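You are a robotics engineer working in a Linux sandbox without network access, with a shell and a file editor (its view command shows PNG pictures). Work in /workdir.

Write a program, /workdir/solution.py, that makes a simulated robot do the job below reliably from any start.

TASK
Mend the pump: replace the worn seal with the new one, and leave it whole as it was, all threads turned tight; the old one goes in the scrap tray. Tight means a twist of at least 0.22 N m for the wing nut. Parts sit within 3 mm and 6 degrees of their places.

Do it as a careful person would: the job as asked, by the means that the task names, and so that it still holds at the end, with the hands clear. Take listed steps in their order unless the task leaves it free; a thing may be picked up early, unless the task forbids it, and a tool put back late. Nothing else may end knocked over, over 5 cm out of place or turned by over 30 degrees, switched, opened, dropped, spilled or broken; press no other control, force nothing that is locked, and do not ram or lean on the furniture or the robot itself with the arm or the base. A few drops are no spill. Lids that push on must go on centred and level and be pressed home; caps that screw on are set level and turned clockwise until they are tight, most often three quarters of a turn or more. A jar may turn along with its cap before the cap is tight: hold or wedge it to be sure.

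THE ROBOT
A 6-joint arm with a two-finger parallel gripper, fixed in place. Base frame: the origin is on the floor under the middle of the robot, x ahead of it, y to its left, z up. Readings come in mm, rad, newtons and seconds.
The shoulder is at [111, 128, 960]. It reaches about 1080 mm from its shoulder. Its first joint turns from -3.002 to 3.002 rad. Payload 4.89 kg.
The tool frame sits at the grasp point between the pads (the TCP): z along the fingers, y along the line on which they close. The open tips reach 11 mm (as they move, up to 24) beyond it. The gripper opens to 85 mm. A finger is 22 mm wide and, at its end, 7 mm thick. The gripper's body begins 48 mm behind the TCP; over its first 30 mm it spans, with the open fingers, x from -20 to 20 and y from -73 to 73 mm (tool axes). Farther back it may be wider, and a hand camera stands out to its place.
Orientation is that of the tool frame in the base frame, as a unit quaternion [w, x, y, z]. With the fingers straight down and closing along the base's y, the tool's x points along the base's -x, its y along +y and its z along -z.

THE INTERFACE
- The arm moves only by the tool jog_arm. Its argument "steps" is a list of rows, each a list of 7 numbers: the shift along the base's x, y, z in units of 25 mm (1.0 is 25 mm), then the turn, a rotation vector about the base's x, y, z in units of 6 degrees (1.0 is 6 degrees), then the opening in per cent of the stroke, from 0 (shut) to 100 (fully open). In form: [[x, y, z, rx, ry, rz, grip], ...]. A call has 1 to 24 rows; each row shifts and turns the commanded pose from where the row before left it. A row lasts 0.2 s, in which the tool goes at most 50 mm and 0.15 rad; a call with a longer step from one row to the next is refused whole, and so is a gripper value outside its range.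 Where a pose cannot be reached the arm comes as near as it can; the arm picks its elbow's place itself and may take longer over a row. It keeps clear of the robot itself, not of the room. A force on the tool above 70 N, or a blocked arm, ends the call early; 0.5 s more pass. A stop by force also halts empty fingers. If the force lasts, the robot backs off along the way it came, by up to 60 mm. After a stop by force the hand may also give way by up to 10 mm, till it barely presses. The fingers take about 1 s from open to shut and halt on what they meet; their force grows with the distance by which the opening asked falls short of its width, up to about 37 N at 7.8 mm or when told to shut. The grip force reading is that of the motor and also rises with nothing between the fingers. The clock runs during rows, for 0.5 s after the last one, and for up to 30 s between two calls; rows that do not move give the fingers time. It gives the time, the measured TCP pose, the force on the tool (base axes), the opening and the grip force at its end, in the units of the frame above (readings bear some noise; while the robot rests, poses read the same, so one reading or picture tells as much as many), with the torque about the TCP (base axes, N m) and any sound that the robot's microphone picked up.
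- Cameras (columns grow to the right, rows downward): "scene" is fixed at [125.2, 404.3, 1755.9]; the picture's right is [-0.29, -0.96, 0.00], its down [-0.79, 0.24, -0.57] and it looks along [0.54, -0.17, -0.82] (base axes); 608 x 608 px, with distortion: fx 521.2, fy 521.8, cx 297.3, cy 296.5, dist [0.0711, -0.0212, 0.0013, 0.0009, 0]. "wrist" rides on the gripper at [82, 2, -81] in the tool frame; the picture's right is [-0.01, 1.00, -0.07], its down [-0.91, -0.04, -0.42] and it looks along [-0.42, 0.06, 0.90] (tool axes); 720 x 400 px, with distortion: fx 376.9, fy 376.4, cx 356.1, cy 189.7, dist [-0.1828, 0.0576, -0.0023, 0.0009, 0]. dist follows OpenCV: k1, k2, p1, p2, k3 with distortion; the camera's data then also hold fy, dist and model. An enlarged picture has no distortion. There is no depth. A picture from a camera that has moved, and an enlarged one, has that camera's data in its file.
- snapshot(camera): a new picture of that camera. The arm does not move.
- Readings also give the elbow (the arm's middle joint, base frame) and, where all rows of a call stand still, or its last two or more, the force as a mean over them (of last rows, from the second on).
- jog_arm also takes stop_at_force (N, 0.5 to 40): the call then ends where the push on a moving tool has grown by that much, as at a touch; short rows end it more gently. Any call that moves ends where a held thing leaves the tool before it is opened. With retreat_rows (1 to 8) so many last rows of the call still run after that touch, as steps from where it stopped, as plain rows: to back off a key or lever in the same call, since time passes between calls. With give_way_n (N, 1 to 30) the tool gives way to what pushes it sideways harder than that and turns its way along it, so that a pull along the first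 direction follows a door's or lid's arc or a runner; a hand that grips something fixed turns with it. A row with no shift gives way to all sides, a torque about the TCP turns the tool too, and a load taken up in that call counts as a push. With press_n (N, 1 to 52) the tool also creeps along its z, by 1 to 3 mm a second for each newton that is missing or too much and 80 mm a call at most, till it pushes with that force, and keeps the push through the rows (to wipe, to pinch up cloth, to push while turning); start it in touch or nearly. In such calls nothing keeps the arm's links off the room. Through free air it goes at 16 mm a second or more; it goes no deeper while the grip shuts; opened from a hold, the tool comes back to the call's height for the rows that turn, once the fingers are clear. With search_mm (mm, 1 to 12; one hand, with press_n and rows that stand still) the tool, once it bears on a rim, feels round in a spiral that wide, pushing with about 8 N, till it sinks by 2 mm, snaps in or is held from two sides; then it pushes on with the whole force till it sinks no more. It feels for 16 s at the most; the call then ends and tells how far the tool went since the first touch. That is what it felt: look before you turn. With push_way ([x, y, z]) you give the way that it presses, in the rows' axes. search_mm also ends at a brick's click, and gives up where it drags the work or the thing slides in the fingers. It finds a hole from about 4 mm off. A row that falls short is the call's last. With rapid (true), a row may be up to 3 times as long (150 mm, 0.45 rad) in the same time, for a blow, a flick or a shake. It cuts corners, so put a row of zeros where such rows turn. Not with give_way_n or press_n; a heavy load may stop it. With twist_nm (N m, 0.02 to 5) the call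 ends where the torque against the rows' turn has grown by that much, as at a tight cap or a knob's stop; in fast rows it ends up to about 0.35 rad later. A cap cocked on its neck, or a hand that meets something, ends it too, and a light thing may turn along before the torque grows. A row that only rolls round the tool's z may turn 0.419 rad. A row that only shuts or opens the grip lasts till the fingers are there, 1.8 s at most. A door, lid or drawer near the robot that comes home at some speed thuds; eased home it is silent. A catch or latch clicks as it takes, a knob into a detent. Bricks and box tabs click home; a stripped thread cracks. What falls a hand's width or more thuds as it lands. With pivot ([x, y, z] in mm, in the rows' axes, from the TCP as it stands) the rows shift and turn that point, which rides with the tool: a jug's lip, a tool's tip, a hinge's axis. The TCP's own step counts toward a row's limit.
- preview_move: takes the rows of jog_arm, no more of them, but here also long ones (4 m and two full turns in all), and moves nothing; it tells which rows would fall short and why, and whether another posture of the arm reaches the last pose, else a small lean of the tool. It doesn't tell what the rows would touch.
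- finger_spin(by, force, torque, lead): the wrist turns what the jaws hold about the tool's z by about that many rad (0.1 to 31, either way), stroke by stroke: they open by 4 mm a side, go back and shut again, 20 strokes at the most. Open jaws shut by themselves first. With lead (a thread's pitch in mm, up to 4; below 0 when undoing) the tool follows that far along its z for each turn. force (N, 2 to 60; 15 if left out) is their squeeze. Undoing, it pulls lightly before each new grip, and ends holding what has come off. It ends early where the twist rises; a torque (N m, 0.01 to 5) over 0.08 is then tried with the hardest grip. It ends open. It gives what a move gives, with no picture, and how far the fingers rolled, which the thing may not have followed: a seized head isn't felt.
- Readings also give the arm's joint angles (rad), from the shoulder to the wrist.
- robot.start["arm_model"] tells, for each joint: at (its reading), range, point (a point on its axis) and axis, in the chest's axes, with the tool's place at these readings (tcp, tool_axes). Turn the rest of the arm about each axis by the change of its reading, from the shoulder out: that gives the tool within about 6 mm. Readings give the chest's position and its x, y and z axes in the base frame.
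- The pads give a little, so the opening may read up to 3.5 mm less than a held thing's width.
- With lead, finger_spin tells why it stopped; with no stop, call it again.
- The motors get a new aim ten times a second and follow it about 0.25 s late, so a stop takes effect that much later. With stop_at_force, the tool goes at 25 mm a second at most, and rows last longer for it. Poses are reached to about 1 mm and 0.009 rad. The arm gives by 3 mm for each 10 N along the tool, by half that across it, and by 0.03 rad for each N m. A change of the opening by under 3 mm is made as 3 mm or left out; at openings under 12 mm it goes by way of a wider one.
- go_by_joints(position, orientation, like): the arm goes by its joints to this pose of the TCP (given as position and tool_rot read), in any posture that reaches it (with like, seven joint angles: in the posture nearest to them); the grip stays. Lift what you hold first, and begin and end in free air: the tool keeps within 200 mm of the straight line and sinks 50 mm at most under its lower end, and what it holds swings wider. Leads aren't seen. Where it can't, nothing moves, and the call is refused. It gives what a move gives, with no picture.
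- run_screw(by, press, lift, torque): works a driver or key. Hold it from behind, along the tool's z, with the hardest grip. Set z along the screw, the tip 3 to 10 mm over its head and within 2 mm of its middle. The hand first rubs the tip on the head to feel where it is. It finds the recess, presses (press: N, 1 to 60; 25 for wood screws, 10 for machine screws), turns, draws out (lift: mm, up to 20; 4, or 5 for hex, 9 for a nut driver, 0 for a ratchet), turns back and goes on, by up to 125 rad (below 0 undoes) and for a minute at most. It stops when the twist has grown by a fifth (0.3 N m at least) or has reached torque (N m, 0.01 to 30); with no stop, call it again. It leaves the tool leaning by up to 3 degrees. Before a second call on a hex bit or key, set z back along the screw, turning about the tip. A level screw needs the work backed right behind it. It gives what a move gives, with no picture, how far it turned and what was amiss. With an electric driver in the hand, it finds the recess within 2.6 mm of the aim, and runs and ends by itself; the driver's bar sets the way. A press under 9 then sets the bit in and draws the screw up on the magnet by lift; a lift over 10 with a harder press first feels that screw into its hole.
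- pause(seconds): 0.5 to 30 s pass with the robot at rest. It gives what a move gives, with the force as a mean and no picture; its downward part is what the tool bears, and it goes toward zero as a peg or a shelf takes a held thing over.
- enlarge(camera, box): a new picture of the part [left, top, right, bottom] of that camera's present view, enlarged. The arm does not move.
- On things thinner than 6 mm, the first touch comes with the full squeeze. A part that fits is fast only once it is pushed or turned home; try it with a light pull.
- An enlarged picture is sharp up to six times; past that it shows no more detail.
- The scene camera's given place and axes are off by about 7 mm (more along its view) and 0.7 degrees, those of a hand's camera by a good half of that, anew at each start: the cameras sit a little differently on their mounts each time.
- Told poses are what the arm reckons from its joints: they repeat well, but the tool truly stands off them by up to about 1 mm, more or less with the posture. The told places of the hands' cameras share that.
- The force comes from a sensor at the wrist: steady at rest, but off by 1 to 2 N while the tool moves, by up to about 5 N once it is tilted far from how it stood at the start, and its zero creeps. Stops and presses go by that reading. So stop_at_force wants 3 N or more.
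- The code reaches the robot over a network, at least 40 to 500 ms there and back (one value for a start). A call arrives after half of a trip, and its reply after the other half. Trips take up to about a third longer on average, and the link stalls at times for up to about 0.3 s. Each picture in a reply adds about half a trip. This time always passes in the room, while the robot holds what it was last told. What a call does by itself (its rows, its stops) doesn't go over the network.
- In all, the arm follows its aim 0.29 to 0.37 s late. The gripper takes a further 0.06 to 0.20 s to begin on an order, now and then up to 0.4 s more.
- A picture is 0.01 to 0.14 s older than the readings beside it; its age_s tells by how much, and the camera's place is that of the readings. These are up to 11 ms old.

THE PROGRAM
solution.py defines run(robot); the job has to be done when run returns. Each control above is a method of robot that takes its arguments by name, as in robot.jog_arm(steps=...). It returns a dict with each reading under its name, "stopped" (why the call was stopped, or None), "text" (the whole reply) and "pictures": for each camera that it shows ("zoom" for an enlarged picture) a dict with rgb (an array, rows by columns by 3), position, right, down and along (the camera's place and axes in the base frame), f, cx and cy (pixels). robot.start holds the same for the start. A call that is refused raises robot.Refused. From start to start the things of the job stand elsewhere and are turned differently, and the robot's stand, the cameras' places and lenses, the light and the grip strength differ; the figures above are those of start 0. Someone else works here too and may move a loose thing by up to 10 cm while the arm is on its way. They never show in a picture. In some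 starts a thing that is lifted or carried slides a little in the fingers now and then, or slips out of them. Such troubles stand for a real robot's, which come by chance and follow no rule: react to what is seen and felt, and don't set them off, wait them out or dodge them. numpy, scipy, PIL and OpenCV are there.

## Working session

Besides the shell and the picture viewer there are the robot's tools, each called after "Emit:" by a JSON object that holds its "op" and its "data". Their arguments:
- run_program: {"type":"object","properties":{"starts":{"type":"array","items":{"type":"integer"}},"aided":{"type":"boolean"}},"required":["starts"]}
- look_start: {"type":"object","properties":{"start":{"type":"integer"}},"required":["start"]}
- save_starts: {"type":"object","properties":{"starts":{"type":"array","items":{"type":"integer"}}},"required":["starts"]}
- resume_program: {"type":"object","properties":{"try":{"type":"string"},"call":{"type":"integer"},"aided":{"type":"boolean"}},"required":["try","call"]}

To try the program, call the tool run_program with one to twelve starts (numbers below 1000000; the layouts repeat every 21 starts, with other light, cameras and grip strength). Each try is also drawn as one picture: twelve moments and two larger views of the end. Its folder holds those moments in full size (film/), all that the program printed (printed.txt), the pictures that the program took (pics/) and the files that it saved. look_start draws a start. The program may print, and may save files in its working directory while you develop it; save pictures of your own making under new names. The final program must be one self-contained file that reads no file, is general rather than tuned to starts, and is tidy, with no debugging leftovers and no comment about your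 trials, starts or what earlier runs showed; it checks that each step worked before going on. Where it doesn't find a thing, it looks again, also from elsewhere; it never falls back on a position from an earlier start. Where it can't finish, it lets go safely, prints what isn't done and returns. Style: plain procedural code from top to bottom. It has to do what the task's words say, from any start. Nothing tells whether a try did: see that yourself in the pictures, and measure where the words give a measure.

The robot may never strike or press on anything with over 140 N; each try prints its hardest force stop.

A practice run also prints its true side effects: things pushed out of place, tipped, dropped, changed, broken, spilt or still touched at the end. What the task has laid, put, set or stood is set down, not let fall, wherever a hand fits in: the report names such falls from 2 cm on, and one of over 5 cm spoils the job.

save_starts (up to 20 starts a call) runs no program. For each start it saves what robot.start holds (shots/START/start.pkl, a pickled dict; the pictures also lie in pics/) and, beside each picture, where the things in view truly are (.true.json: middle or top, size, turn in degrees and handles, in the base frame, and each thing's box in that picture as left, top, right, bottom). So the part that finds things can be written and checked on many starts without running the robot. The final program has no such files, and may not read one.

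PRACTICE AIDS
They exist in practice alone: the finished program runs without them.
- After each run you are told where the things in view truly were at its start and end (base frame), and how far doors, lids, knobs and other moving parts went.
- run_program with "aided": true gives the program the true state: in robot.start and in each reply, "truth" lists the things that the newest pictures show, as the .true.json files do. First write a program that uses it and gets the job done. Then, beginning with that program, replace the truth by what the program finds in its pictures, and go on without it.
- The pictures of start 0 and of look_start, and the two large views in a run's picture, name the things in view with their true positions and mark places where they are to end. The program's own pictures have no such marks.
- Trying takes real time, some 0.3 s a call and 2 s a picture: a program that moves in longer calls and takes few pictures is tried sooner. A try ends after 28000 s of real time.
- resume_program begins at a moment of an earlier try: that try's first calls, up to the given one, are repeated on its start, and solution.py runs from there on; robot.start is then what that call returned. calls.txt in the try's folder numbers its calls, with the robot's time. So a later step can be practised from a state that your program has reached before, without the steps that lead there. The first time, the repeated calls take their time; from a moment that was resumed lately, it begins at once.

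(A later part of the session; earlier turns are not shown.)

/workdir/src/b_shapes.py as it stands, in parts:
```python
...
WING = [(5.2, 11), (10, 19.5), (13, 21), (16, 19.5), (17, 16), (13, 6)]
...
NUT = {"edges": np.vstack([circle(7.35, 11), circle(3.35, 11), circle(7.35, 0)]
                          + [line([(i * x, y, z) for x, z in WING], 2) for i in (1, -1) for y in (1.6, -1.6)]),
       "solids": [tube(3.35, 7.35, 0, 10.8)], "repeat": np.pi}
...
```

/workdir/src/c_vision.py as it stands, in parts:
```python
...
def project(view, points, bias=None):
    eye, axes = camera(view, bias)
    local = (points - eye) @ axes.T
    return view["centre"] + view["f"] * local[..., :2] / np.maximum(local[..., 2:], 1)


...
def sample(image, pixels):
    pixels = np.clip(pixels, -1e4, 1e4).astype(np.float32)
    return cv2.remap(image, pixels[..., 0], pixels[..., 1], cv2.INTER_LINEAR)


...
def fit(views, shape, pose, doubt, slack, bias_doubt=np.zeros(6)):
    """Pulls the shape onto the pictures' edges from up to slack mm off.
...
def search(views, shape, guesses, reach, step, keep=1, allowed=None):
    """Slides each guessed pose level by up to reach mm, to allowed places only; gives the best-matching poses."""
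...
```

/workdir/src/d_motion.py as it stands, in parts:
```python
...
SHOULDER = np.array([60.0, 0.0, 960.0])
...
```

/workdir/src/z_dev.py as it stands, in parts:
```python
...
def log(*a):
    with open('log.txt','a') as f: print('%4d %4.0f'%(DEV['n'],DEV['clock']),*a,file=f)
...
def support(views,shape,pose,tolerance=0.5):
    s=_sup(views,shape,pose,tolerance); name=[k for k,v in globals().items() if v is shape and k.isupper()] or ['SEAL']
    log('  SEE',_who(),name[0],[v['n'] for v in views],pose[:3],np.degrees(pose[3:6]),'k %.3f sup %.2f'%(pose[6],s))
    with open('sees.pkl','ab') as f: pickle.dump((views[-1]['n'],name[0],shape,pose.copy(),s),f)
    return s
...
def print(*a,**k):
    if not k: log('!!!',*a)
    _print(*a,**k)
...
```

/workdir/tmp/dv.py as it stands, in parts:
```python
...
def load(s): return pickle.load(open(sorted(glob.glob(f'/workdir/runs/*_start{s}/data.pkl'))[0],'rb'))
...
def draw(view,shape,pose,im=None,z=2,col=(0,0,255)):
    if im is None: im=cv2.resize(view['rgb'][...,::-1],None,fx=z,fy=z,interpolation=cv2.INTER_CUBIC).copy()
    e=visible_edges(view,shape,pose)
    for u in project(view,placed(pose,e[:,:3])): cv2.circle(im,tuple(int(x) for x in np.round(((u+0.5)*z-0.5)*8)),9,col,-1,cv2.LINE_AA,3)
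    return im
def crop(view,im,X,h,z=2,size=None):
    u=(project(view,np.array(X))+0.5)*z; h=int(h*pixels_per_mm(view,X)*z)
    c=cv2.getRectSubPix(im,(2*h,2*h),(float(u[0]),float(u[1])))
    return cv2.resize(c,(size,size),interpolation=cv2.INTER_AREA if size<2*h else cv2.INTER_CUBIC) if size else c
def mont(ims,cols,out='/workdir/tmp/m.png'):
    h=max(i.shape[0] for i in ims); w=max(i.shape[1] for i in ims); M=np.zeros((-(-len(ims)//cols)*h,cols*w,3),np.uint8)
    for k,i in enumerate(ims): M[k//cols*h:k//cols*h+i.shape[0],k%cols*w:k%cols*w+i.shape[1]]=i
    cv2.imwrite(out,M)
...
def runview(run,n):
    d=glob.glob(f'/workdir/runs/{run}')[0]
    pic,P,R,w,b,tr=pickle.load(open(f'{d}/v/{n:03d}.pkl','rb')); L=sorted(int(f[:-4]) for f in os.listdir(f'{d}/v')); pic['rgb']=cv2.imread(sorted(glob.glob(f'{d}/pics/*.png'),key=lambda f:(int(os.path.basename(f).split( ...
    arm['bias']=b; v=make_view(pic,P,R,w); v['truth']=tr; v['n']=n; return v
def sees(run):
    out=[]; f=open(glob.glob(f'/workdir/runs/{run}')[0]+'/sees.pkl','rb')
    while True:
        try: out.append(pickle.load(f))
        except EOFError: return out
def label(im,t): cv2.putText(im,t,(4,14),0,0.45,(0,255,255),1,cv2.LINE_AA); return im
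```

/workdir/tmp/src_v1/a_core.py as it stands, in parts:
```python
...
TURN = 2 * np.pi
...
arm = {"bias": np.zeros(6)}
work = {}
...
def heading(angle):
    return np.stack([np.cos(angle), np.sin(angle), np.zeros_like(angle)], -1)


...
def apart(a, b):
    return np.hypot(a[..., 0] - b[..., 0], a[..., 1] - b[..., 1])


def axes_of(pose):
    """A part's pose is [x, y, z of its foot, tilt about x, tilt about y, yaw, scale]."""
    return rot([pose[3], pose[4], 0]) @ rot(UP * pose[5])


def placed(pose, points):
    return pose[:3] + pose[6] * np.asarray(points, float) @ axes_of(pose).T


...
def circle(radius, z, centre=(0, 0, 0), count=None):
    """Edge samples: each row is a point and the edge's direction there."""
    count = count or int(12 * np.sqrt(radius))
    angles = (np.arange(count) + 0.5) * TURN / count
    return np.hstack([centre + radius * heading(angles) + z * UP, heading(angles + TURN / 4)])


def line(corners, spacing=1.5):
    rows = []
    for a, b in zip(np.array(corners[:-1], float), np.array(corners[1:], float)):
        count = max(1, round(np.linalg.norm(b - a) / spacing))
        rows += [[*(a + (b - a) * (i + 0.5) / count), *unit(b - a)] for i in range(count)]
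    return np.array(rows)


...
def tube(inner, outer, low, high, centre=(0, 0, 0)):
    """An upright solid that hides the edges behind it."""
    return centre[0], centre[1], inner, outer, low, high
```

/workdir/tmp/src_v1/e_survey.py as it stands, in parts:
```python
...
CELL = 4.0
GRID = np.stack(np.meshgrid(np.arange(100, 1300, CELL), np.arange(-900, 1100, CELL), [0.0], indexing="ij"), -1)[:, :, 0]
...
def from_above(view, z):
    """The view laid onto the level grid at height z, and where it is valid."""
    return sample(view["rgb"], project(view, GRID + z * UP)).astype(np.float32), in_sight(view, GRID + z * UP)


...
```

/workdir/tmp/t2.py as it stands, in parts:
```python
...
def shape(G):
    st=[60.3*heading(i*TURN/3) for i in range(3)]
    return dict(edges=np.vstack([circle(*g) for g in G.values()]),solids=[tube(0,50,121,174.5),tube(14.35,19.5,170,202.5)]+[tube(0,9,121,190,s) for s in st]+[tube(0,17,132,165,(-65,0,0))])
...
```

View /workdir/tmp/m.png

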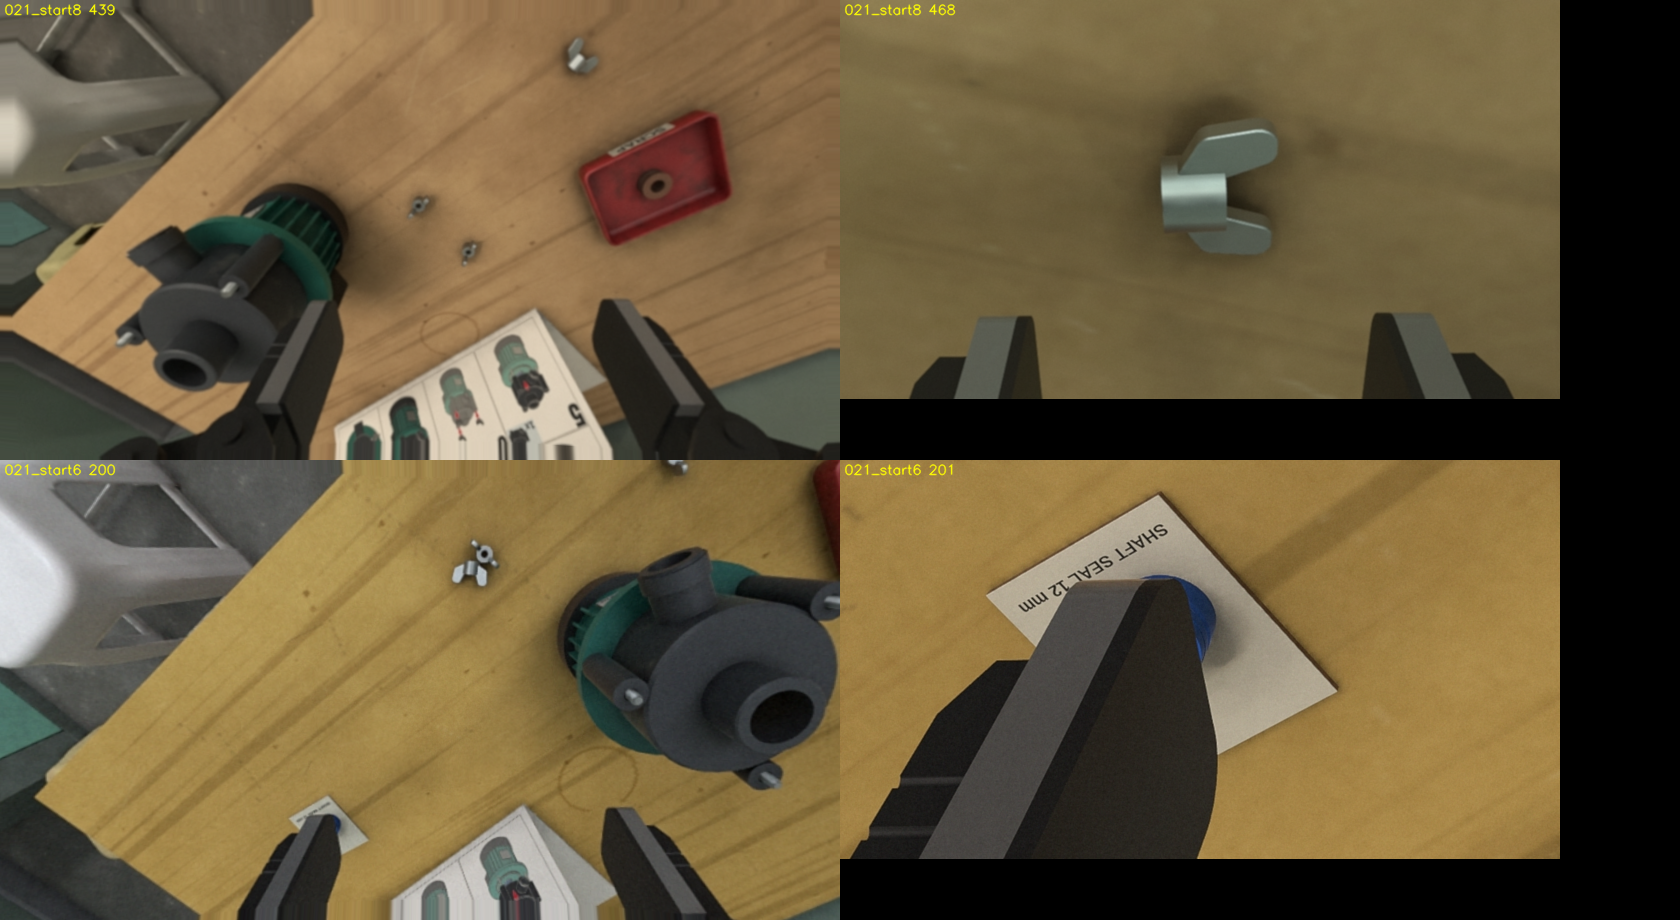

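```bash
cd /workdir && python3 - <<'E'
import json,glob,collections,numpy as np
D=collections.defaultdict(list)
for s in range(21):
    seen={}
    for f in glob.glob(f'shots/{s}/pics/*.true.json')+glob.glob(f'shots/{s}/*.true.json'):
        j=json.load(open(f)); j=j if isinstance(j,list) else j.get('things',j)
        for t in j: seen[t['name']]=t
    m=[t for n,t in seen.items() if 'motor' in n]
    for n,t in seen.items():
        c=t.get('centre') or t.get('top')
        d=np.hypot(*(np.array(c[:2])-m[0]['centre'][:2])) if m and isinstance(c,list) else -1
        D[n].append((t.get('size'),round(d)))
for n,v in D.items(): print(n,len(v),v[0][0],sorted(x[1] for x in v)[::4])
E
```

```text
pool pump motor 21 [147.0, 154.0, 192.0] [0, 0, 0, 0, 0, 0]
new seal 21 [30.0, 30.0, 15.0] [127, 210, 237, 241, 318, 372]
brass impeller 3 [84.0, 84.0, 22.0] [4]
pump casing 21 [129.0, 157.0, 86.0] [8, 8, 9, 9, 9, 9]
wing nut 21 [35.0, 15.0, 22.0] [55, 57, 58, 60, 61, 65]
tray 21 [118.0, 88.0] [176, 222, 236, 293, 320, 408]
```

```bash
cd /workdir && cat > tmp/t1.py <<'E'
exec(open('/workdir/tmp/dv.py').read())
ims=[]
for s in (0,2,4,6,7,8,9,11):
    r=f'021_start{s}'; i,n,a,w=pickle.load(open(f'/workdir/runs/{r}/ck08.pkl','rb')); work.update(w)
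    L=sorted(int(f[:-4]) for f in os.listdir(f'/workdir/runs/{r}/v'))[:6]
    acc=np.zeros(GRID.shape); cnt=np.zeros(GRID.shape[:2])
    for n in L:
        rgb,seen=from_above(runview(r,n),work['table']); acc+=rgb*seen[...,None]; cnt+=seen
    im=(acc/np.maximum(cnt,1)[...,None]).astype(np.uint8)[...,::-1].copy()
    im[work['bare']^ndimage.binary_erosion(work['bare'])]=(0,255,0)
    for p in work['parts'].values():
        c=((p['pose'][:2]-GRID[0,0,:2])/CELL).astype(int); cv2.circle(im,(int(c[1]),int(c[0])),int(p['radius']/CELL),(255,0,255),1)
    im[np.abs(apart(GRID,SHOULDER)-865)<2]=(255,255,0)
    ims.append(label(np.ascontiguousarray(im[60:,60:460][::-1,::-1]),str(s)))
mont(ims,3)
E
python3 tmp/t1.py
```

```text
Traceback (most recent call last):
  File "/workdir/tmp/t1.py", line 4, in <module>
    r=f'021_start{s}'; i,n,a,w=pickle.load(open(f'/workdir/runs/{r}/ck08.pkl','rb')); work.update(w)
                                           ~~~~^^^^^^^^^^^^^^^^^^^^^^^^^^^^^^^^^^^^
FileNotFoundError: [Errno 2] No such file or directory: '/workdir/runs/021_start6/ck08.pkl'
```

View /workdir/tmp/m.png

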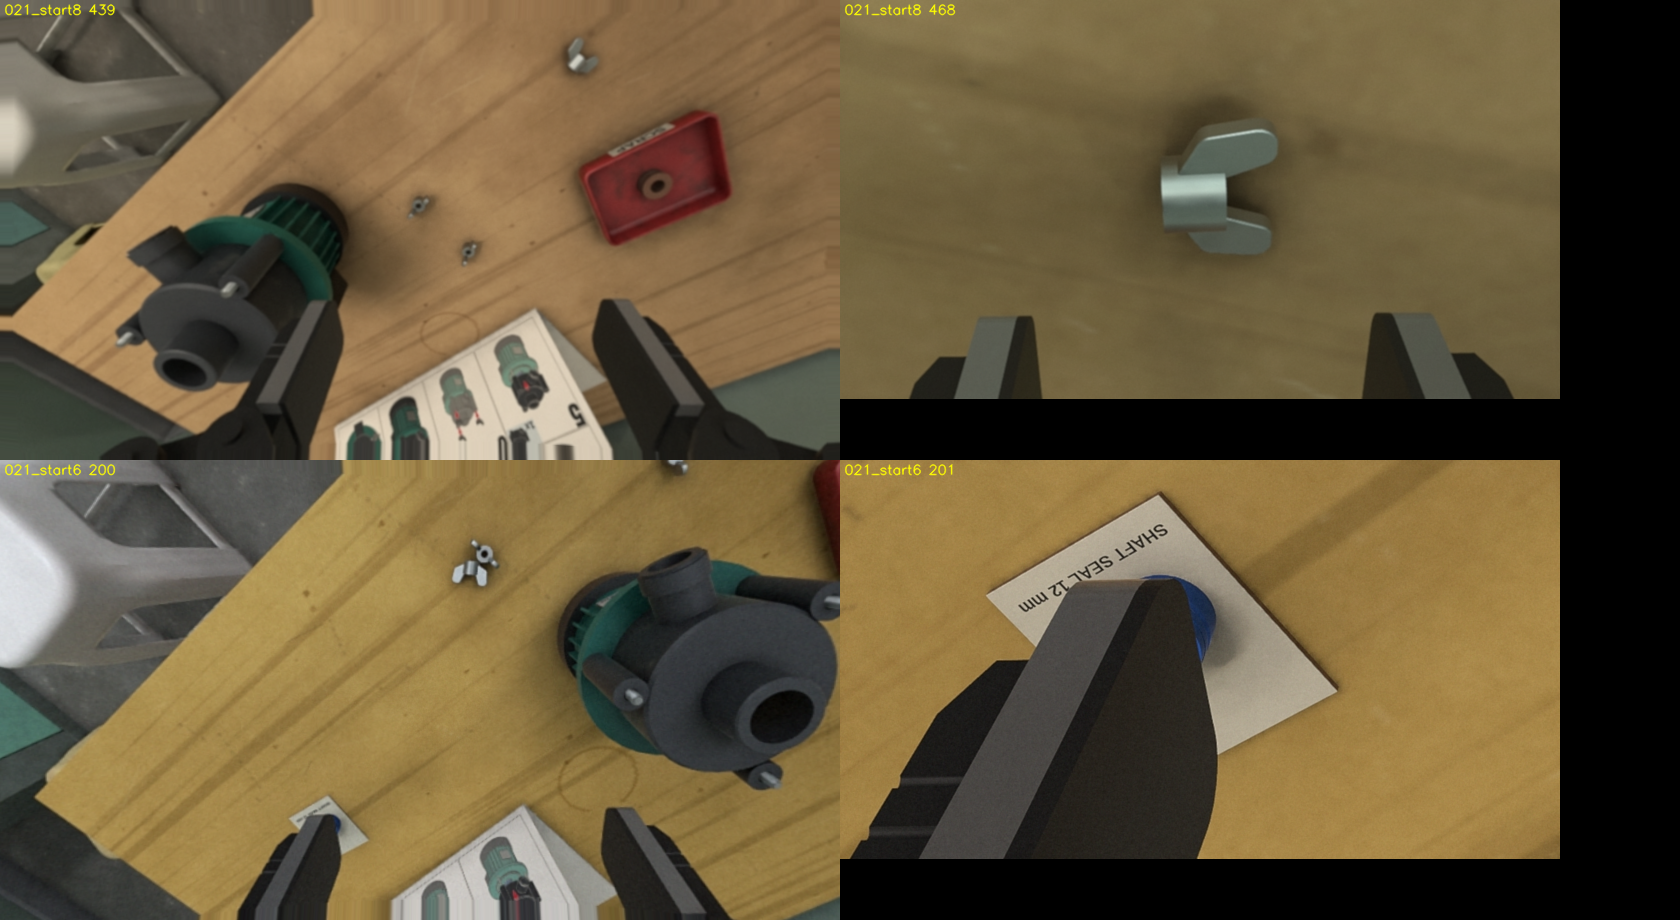

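```bash
cd /workdir && sed -i "s#open(f'/workdir/runs/{r}/ck08.pkl','rb')#open(sorted(glob.glob(f'/workdir/runs/{r}/ck0[0-8].pkl'))[-1],'rb')#" tmp/t1.py && python3 tmp/t1.py && echo ok
```

```text
ok
```

View /workdir/tmp/m.png

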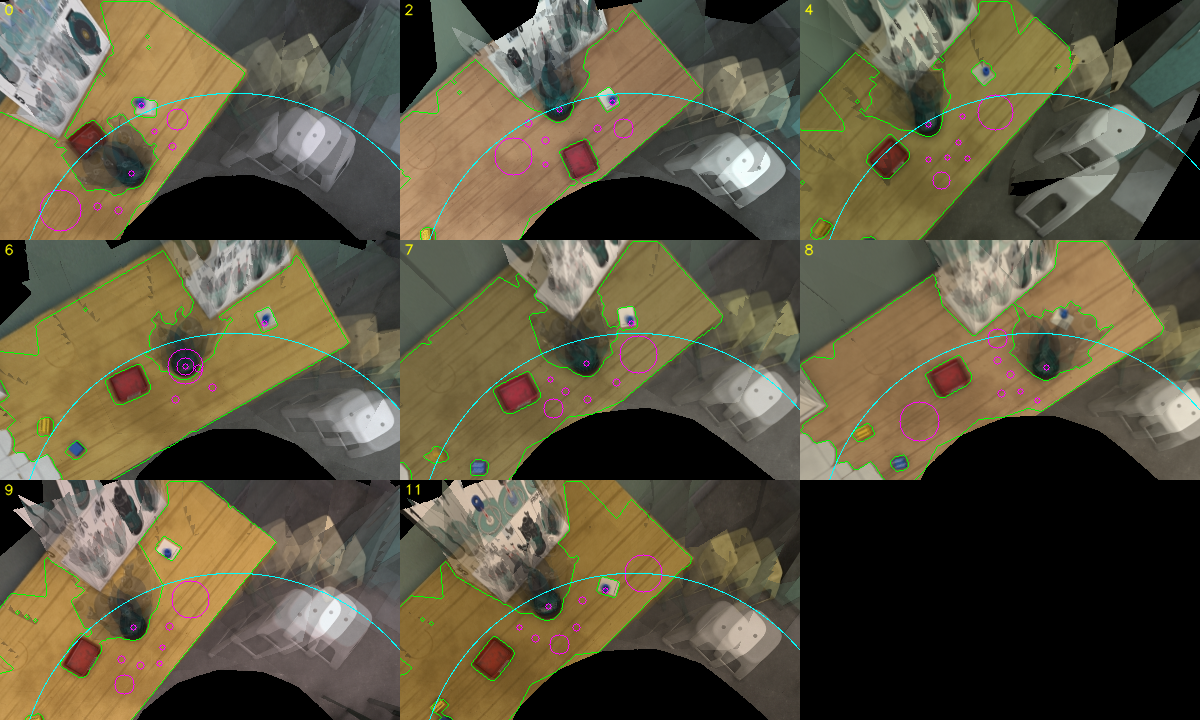

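```bash
cd /workdir && cat > tmp/t1.py <<'E'
exec(open('/workdir/tmp/dv.py').read())
v=runview('021_start8',468); i,n,a,w=pickle.load(open('/workdir/runs/021_start8/ck13.pkl','rb')); work.update(w)
print([t for t in v['truth'] if 'nut' in t['name']], work['table'], work['pump'][6])
k=work['pump'][6]
def lying(c,phi,tilt,roll):
    return np.array([*(c-9*k*heading(phi))[:2],work['table']+7.35*k,*(tilt*heading(phi+TURN/4))[:2],phi+TURN/4+roll,k])
g=[lying(np.array([623,246,0.]),p,np.pi/2,r) for p in np.arange(0,TURN,TURN/48) for r in (-0.3,0,0.3)]
p=search([v],NUT,g,8,0.6)[0]; p=fit([v],NUT,p,[2,2,0,0.1,0.1,0.1,0],1.3); print(p,support([v],NUT,p),axes_of(p))
im=draw(v,NUT,p,z=5)
# grid on the upper wing face
A=axes_of(p); s=np.sign(A[2,1])
im2=cv2.resize(v['rgb'][...,::-1],None,fx=5,fy=5,interpolation=cv2.INTER_CUBIC)
xs,zs=np.meshgrid(np.arange(-20,20,0.05),np.arange(24,-2,-0.05))
P=placed(p,np.stack([xs,np.full_like(xs,1.6*s),zs],-1)); flat=sample(v['rgb'],project(v,P))[...,::-1].copy()
for x in range(0,800,100): flat[:,x]=(0,0,255)
for z in range(80,520,100): flat[z]=(0,0,255)
mont([crop(v,im,placed(p,[0,0,10]),25,z=5,size=520),flat],2)
E
python3 tmp/t1.py
```

```text
[{'name': 'wing nut', 'centre': [761.0, 96.0, 758.0], 'size': [33.0, 14.0, 20.0], 'yaw': -46.0, 'tilt': 0, 'foot_top_z': [748.0, 769.0]}, {'name': 'wing nut', 'centre': [821.0, 151.0, 758.0], 'size': [33.0, 14.0, 20.0], 'yaw': -24.0, 'tilt': 0, 'foot_top_z': [748.0, 769.0]}, {'name': 'wing nut', 'centre': [623.0, 246.0, 755.0], 'size': [33.0, 14.0, 20.0], 'yaw': 51.0, 'tilt': 90, 'foot_top_z': [743.0, 767.0]}] 747.9875843818932 0.9772589029923312
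[630.02 241.24 755.17  -0.89  -1.25   4.41   0.98] 0.5259259259259259 [[-0.54  0.21 -0.81]
 [-0.78  0.23  0.58]
 [ 0.31  0.95  0.04]]
```

View /workdir/tmp/m.png

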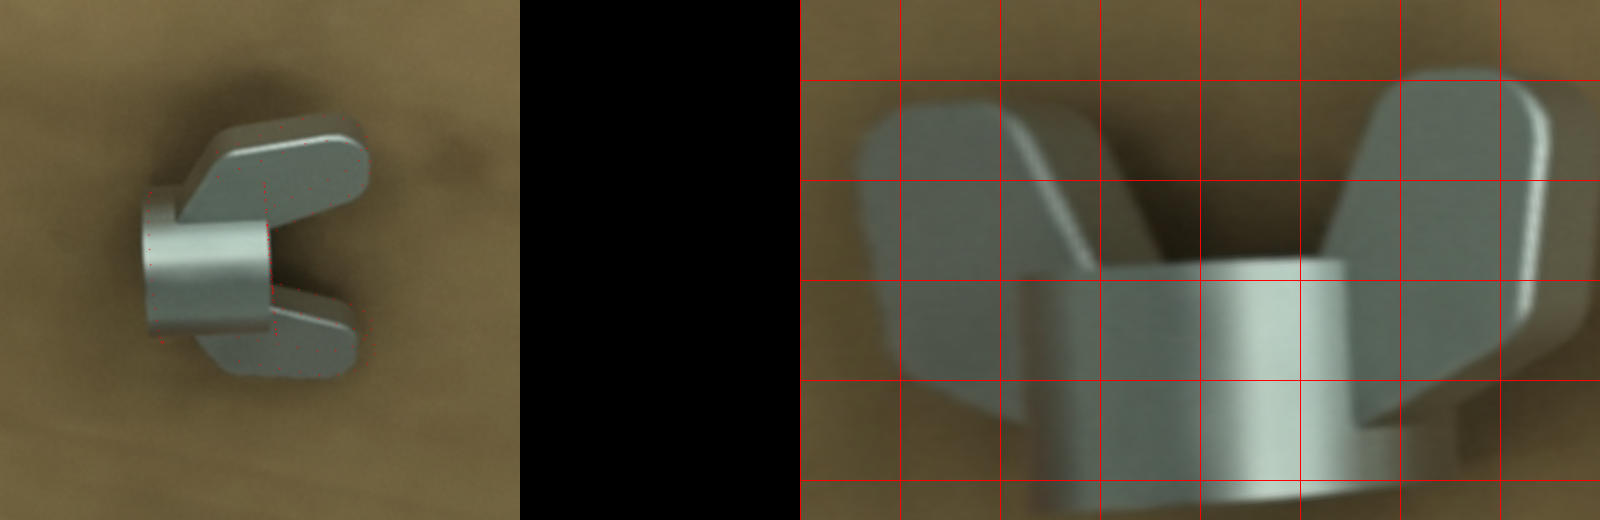

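```bash
cd /workdir && cat > tmp/t1.py <<'E'
exec(open('/workdir/tmp/dv.py').read())
data=[]
for r in ('021_start0','021_start2','021_start7','021_start9','021_start11'):
    who={int(l.split()[0]):l.split()[3].split('<')[0] for l in open(f'/workdir/runs/{r}/log.txt') if ' SEE ' in l}
    for n,name,sh,p,s in sees(r):
        if name=='NUT' and who[n] in('recognise','find_on_pump','look_in_hand'): v=runview(r,n); data.append((who[n],v,arm['bias'].copy(),p))
v=runview('021_start8',468); data.append(('lying',v,arm['bias'].copy(),np.array([630.02,241.24,755.17,-0.89,-1.25,4.41,0.977])))
def mk(W,t): return dict(NUT,edges=np.vstack([circle(7.35, 11), circle(3.35, 11), circle(7.35, 0)]+[line([(i*x,y,z) for x,z in W],2) for i in (1,-1) for y in (t,-t)]))
for W,t in ((WING,1.6),([(5.5,11),(9.3,19),(11,20.4),(14.5,20.4),(16.5,18.7),(17.1,16),(15.8,7),(7.5,2.5)],1.6),([(5.5,11),(9.3,19),(11,20.4),(14.5,20.4),(16.5,18.7),(17.1,16),(15.8,7),(7.5,2.5)],2.0),([(5.3,11),(9.2,19.3),(11,20.7),(14.5,20.7),(16.6,19),(17.3,16),(16,7),(7.5,2.5)],1.8)):
    sh=mk(W,t); R={}
    for w,v,b,p in data:
        arm['bias']=b; q=fit([v],sh,p,[2,2,1,.1,.1,.1,0] if w=='lying' else [.5,.5,0,0,0,.1,0],1.3); R.setdefault(w,[]).append(support([v],sh,q))
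    print({w:(round(np.mean(x),3),round(min(x),2)) for w,x in R.items()})
E
python3 tmp/t1.py | sed 's/np.float64//g'
```

```text
{'find_on_pump': ((0.788), (0.33)), 'look_in_hand': ((0.748), (0.42)), 'recognise': ((0.874), (0.72)), 'lying': ((0.563), (0.56))}
{'find_on_pump': ((0.794), (0.38)), 'look_in_hand': ((0.733), (0.4)), 'recognise': ((0.866), (0.71)), 'lying': ((0.657), (0.66))}
{'find_on_pump': ((0.791), (0.39)), 'look_in_hand': ((0.726), (0.37)), 'recognise': ((0.868), (0.69)), 'lying': ((0.655), (0.65))}
{'find_on_pump': ((0.798), (0.4)), 'look_in_hand': ((0.737), (0.39)), 'recognise': ((0.881), (0.7)), 'lying': ((0.662), (0.66))}
```

```bash
cd /workdir && python3 - <<'E'
s=open('/workdir/tmp/t1.py').read()
s=s[:s.index('for W,t in')]+'''
W=[(5.3,11),(9.2,19.3),(11,20.7),(14.5,20.7),(16.6,19),(17.3,16),(16,7),(7.5,2.5)]
for sol in ([],[tube(0,1.9,x/2,min(2*x,20),(i*x,0)) for i in (1,-1) for x in (7,9,11,13,15)]):
    sh=mk(W,1.8); sh['solids']=sh['solids']+sol; R={}
    for w,v,b,p in data:
        arm['bias']=b; q=fit([v],sh,p,[2,2,1,.1,.1,.1,0] if w=='lying' else [.5,.5,0,0,0,.1,0],1.3); R.setdefault(w,[]).append(support([v],sh,q))
    print({w:(round(np.mean(x),3),np.sort(x)[:4]) for w,x in R.items()})
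'''
exec(s)
E
```

```text
{'find_on_pump': (np.float64(0.798), array([0.4 , 0.47, 0.52, 0.56])), 'look_in_hand': (np.float64(0.737), array([0.39, 0.4 , 0.41, 0.42])), 'recognise': (np.float64(0.881), array([0.7 , 0.77, 0.8 , 0.81])), 'lying': (np.float64(0.662), array([0.66]))}
{'find_on_pump': (np.float64(0.858), array([0.36, 0.5 , 0.53, 0.56])), 'look_in_hand': (np.float64(0.789), array([0.42, 0.43, 0.43, 0.44])), 'recognise': (np.float64(0.953), array([0.81, 0.9 , 0.9 , 0.92])), 'lying': (np.float64(0.75), array([0.75]))}
```

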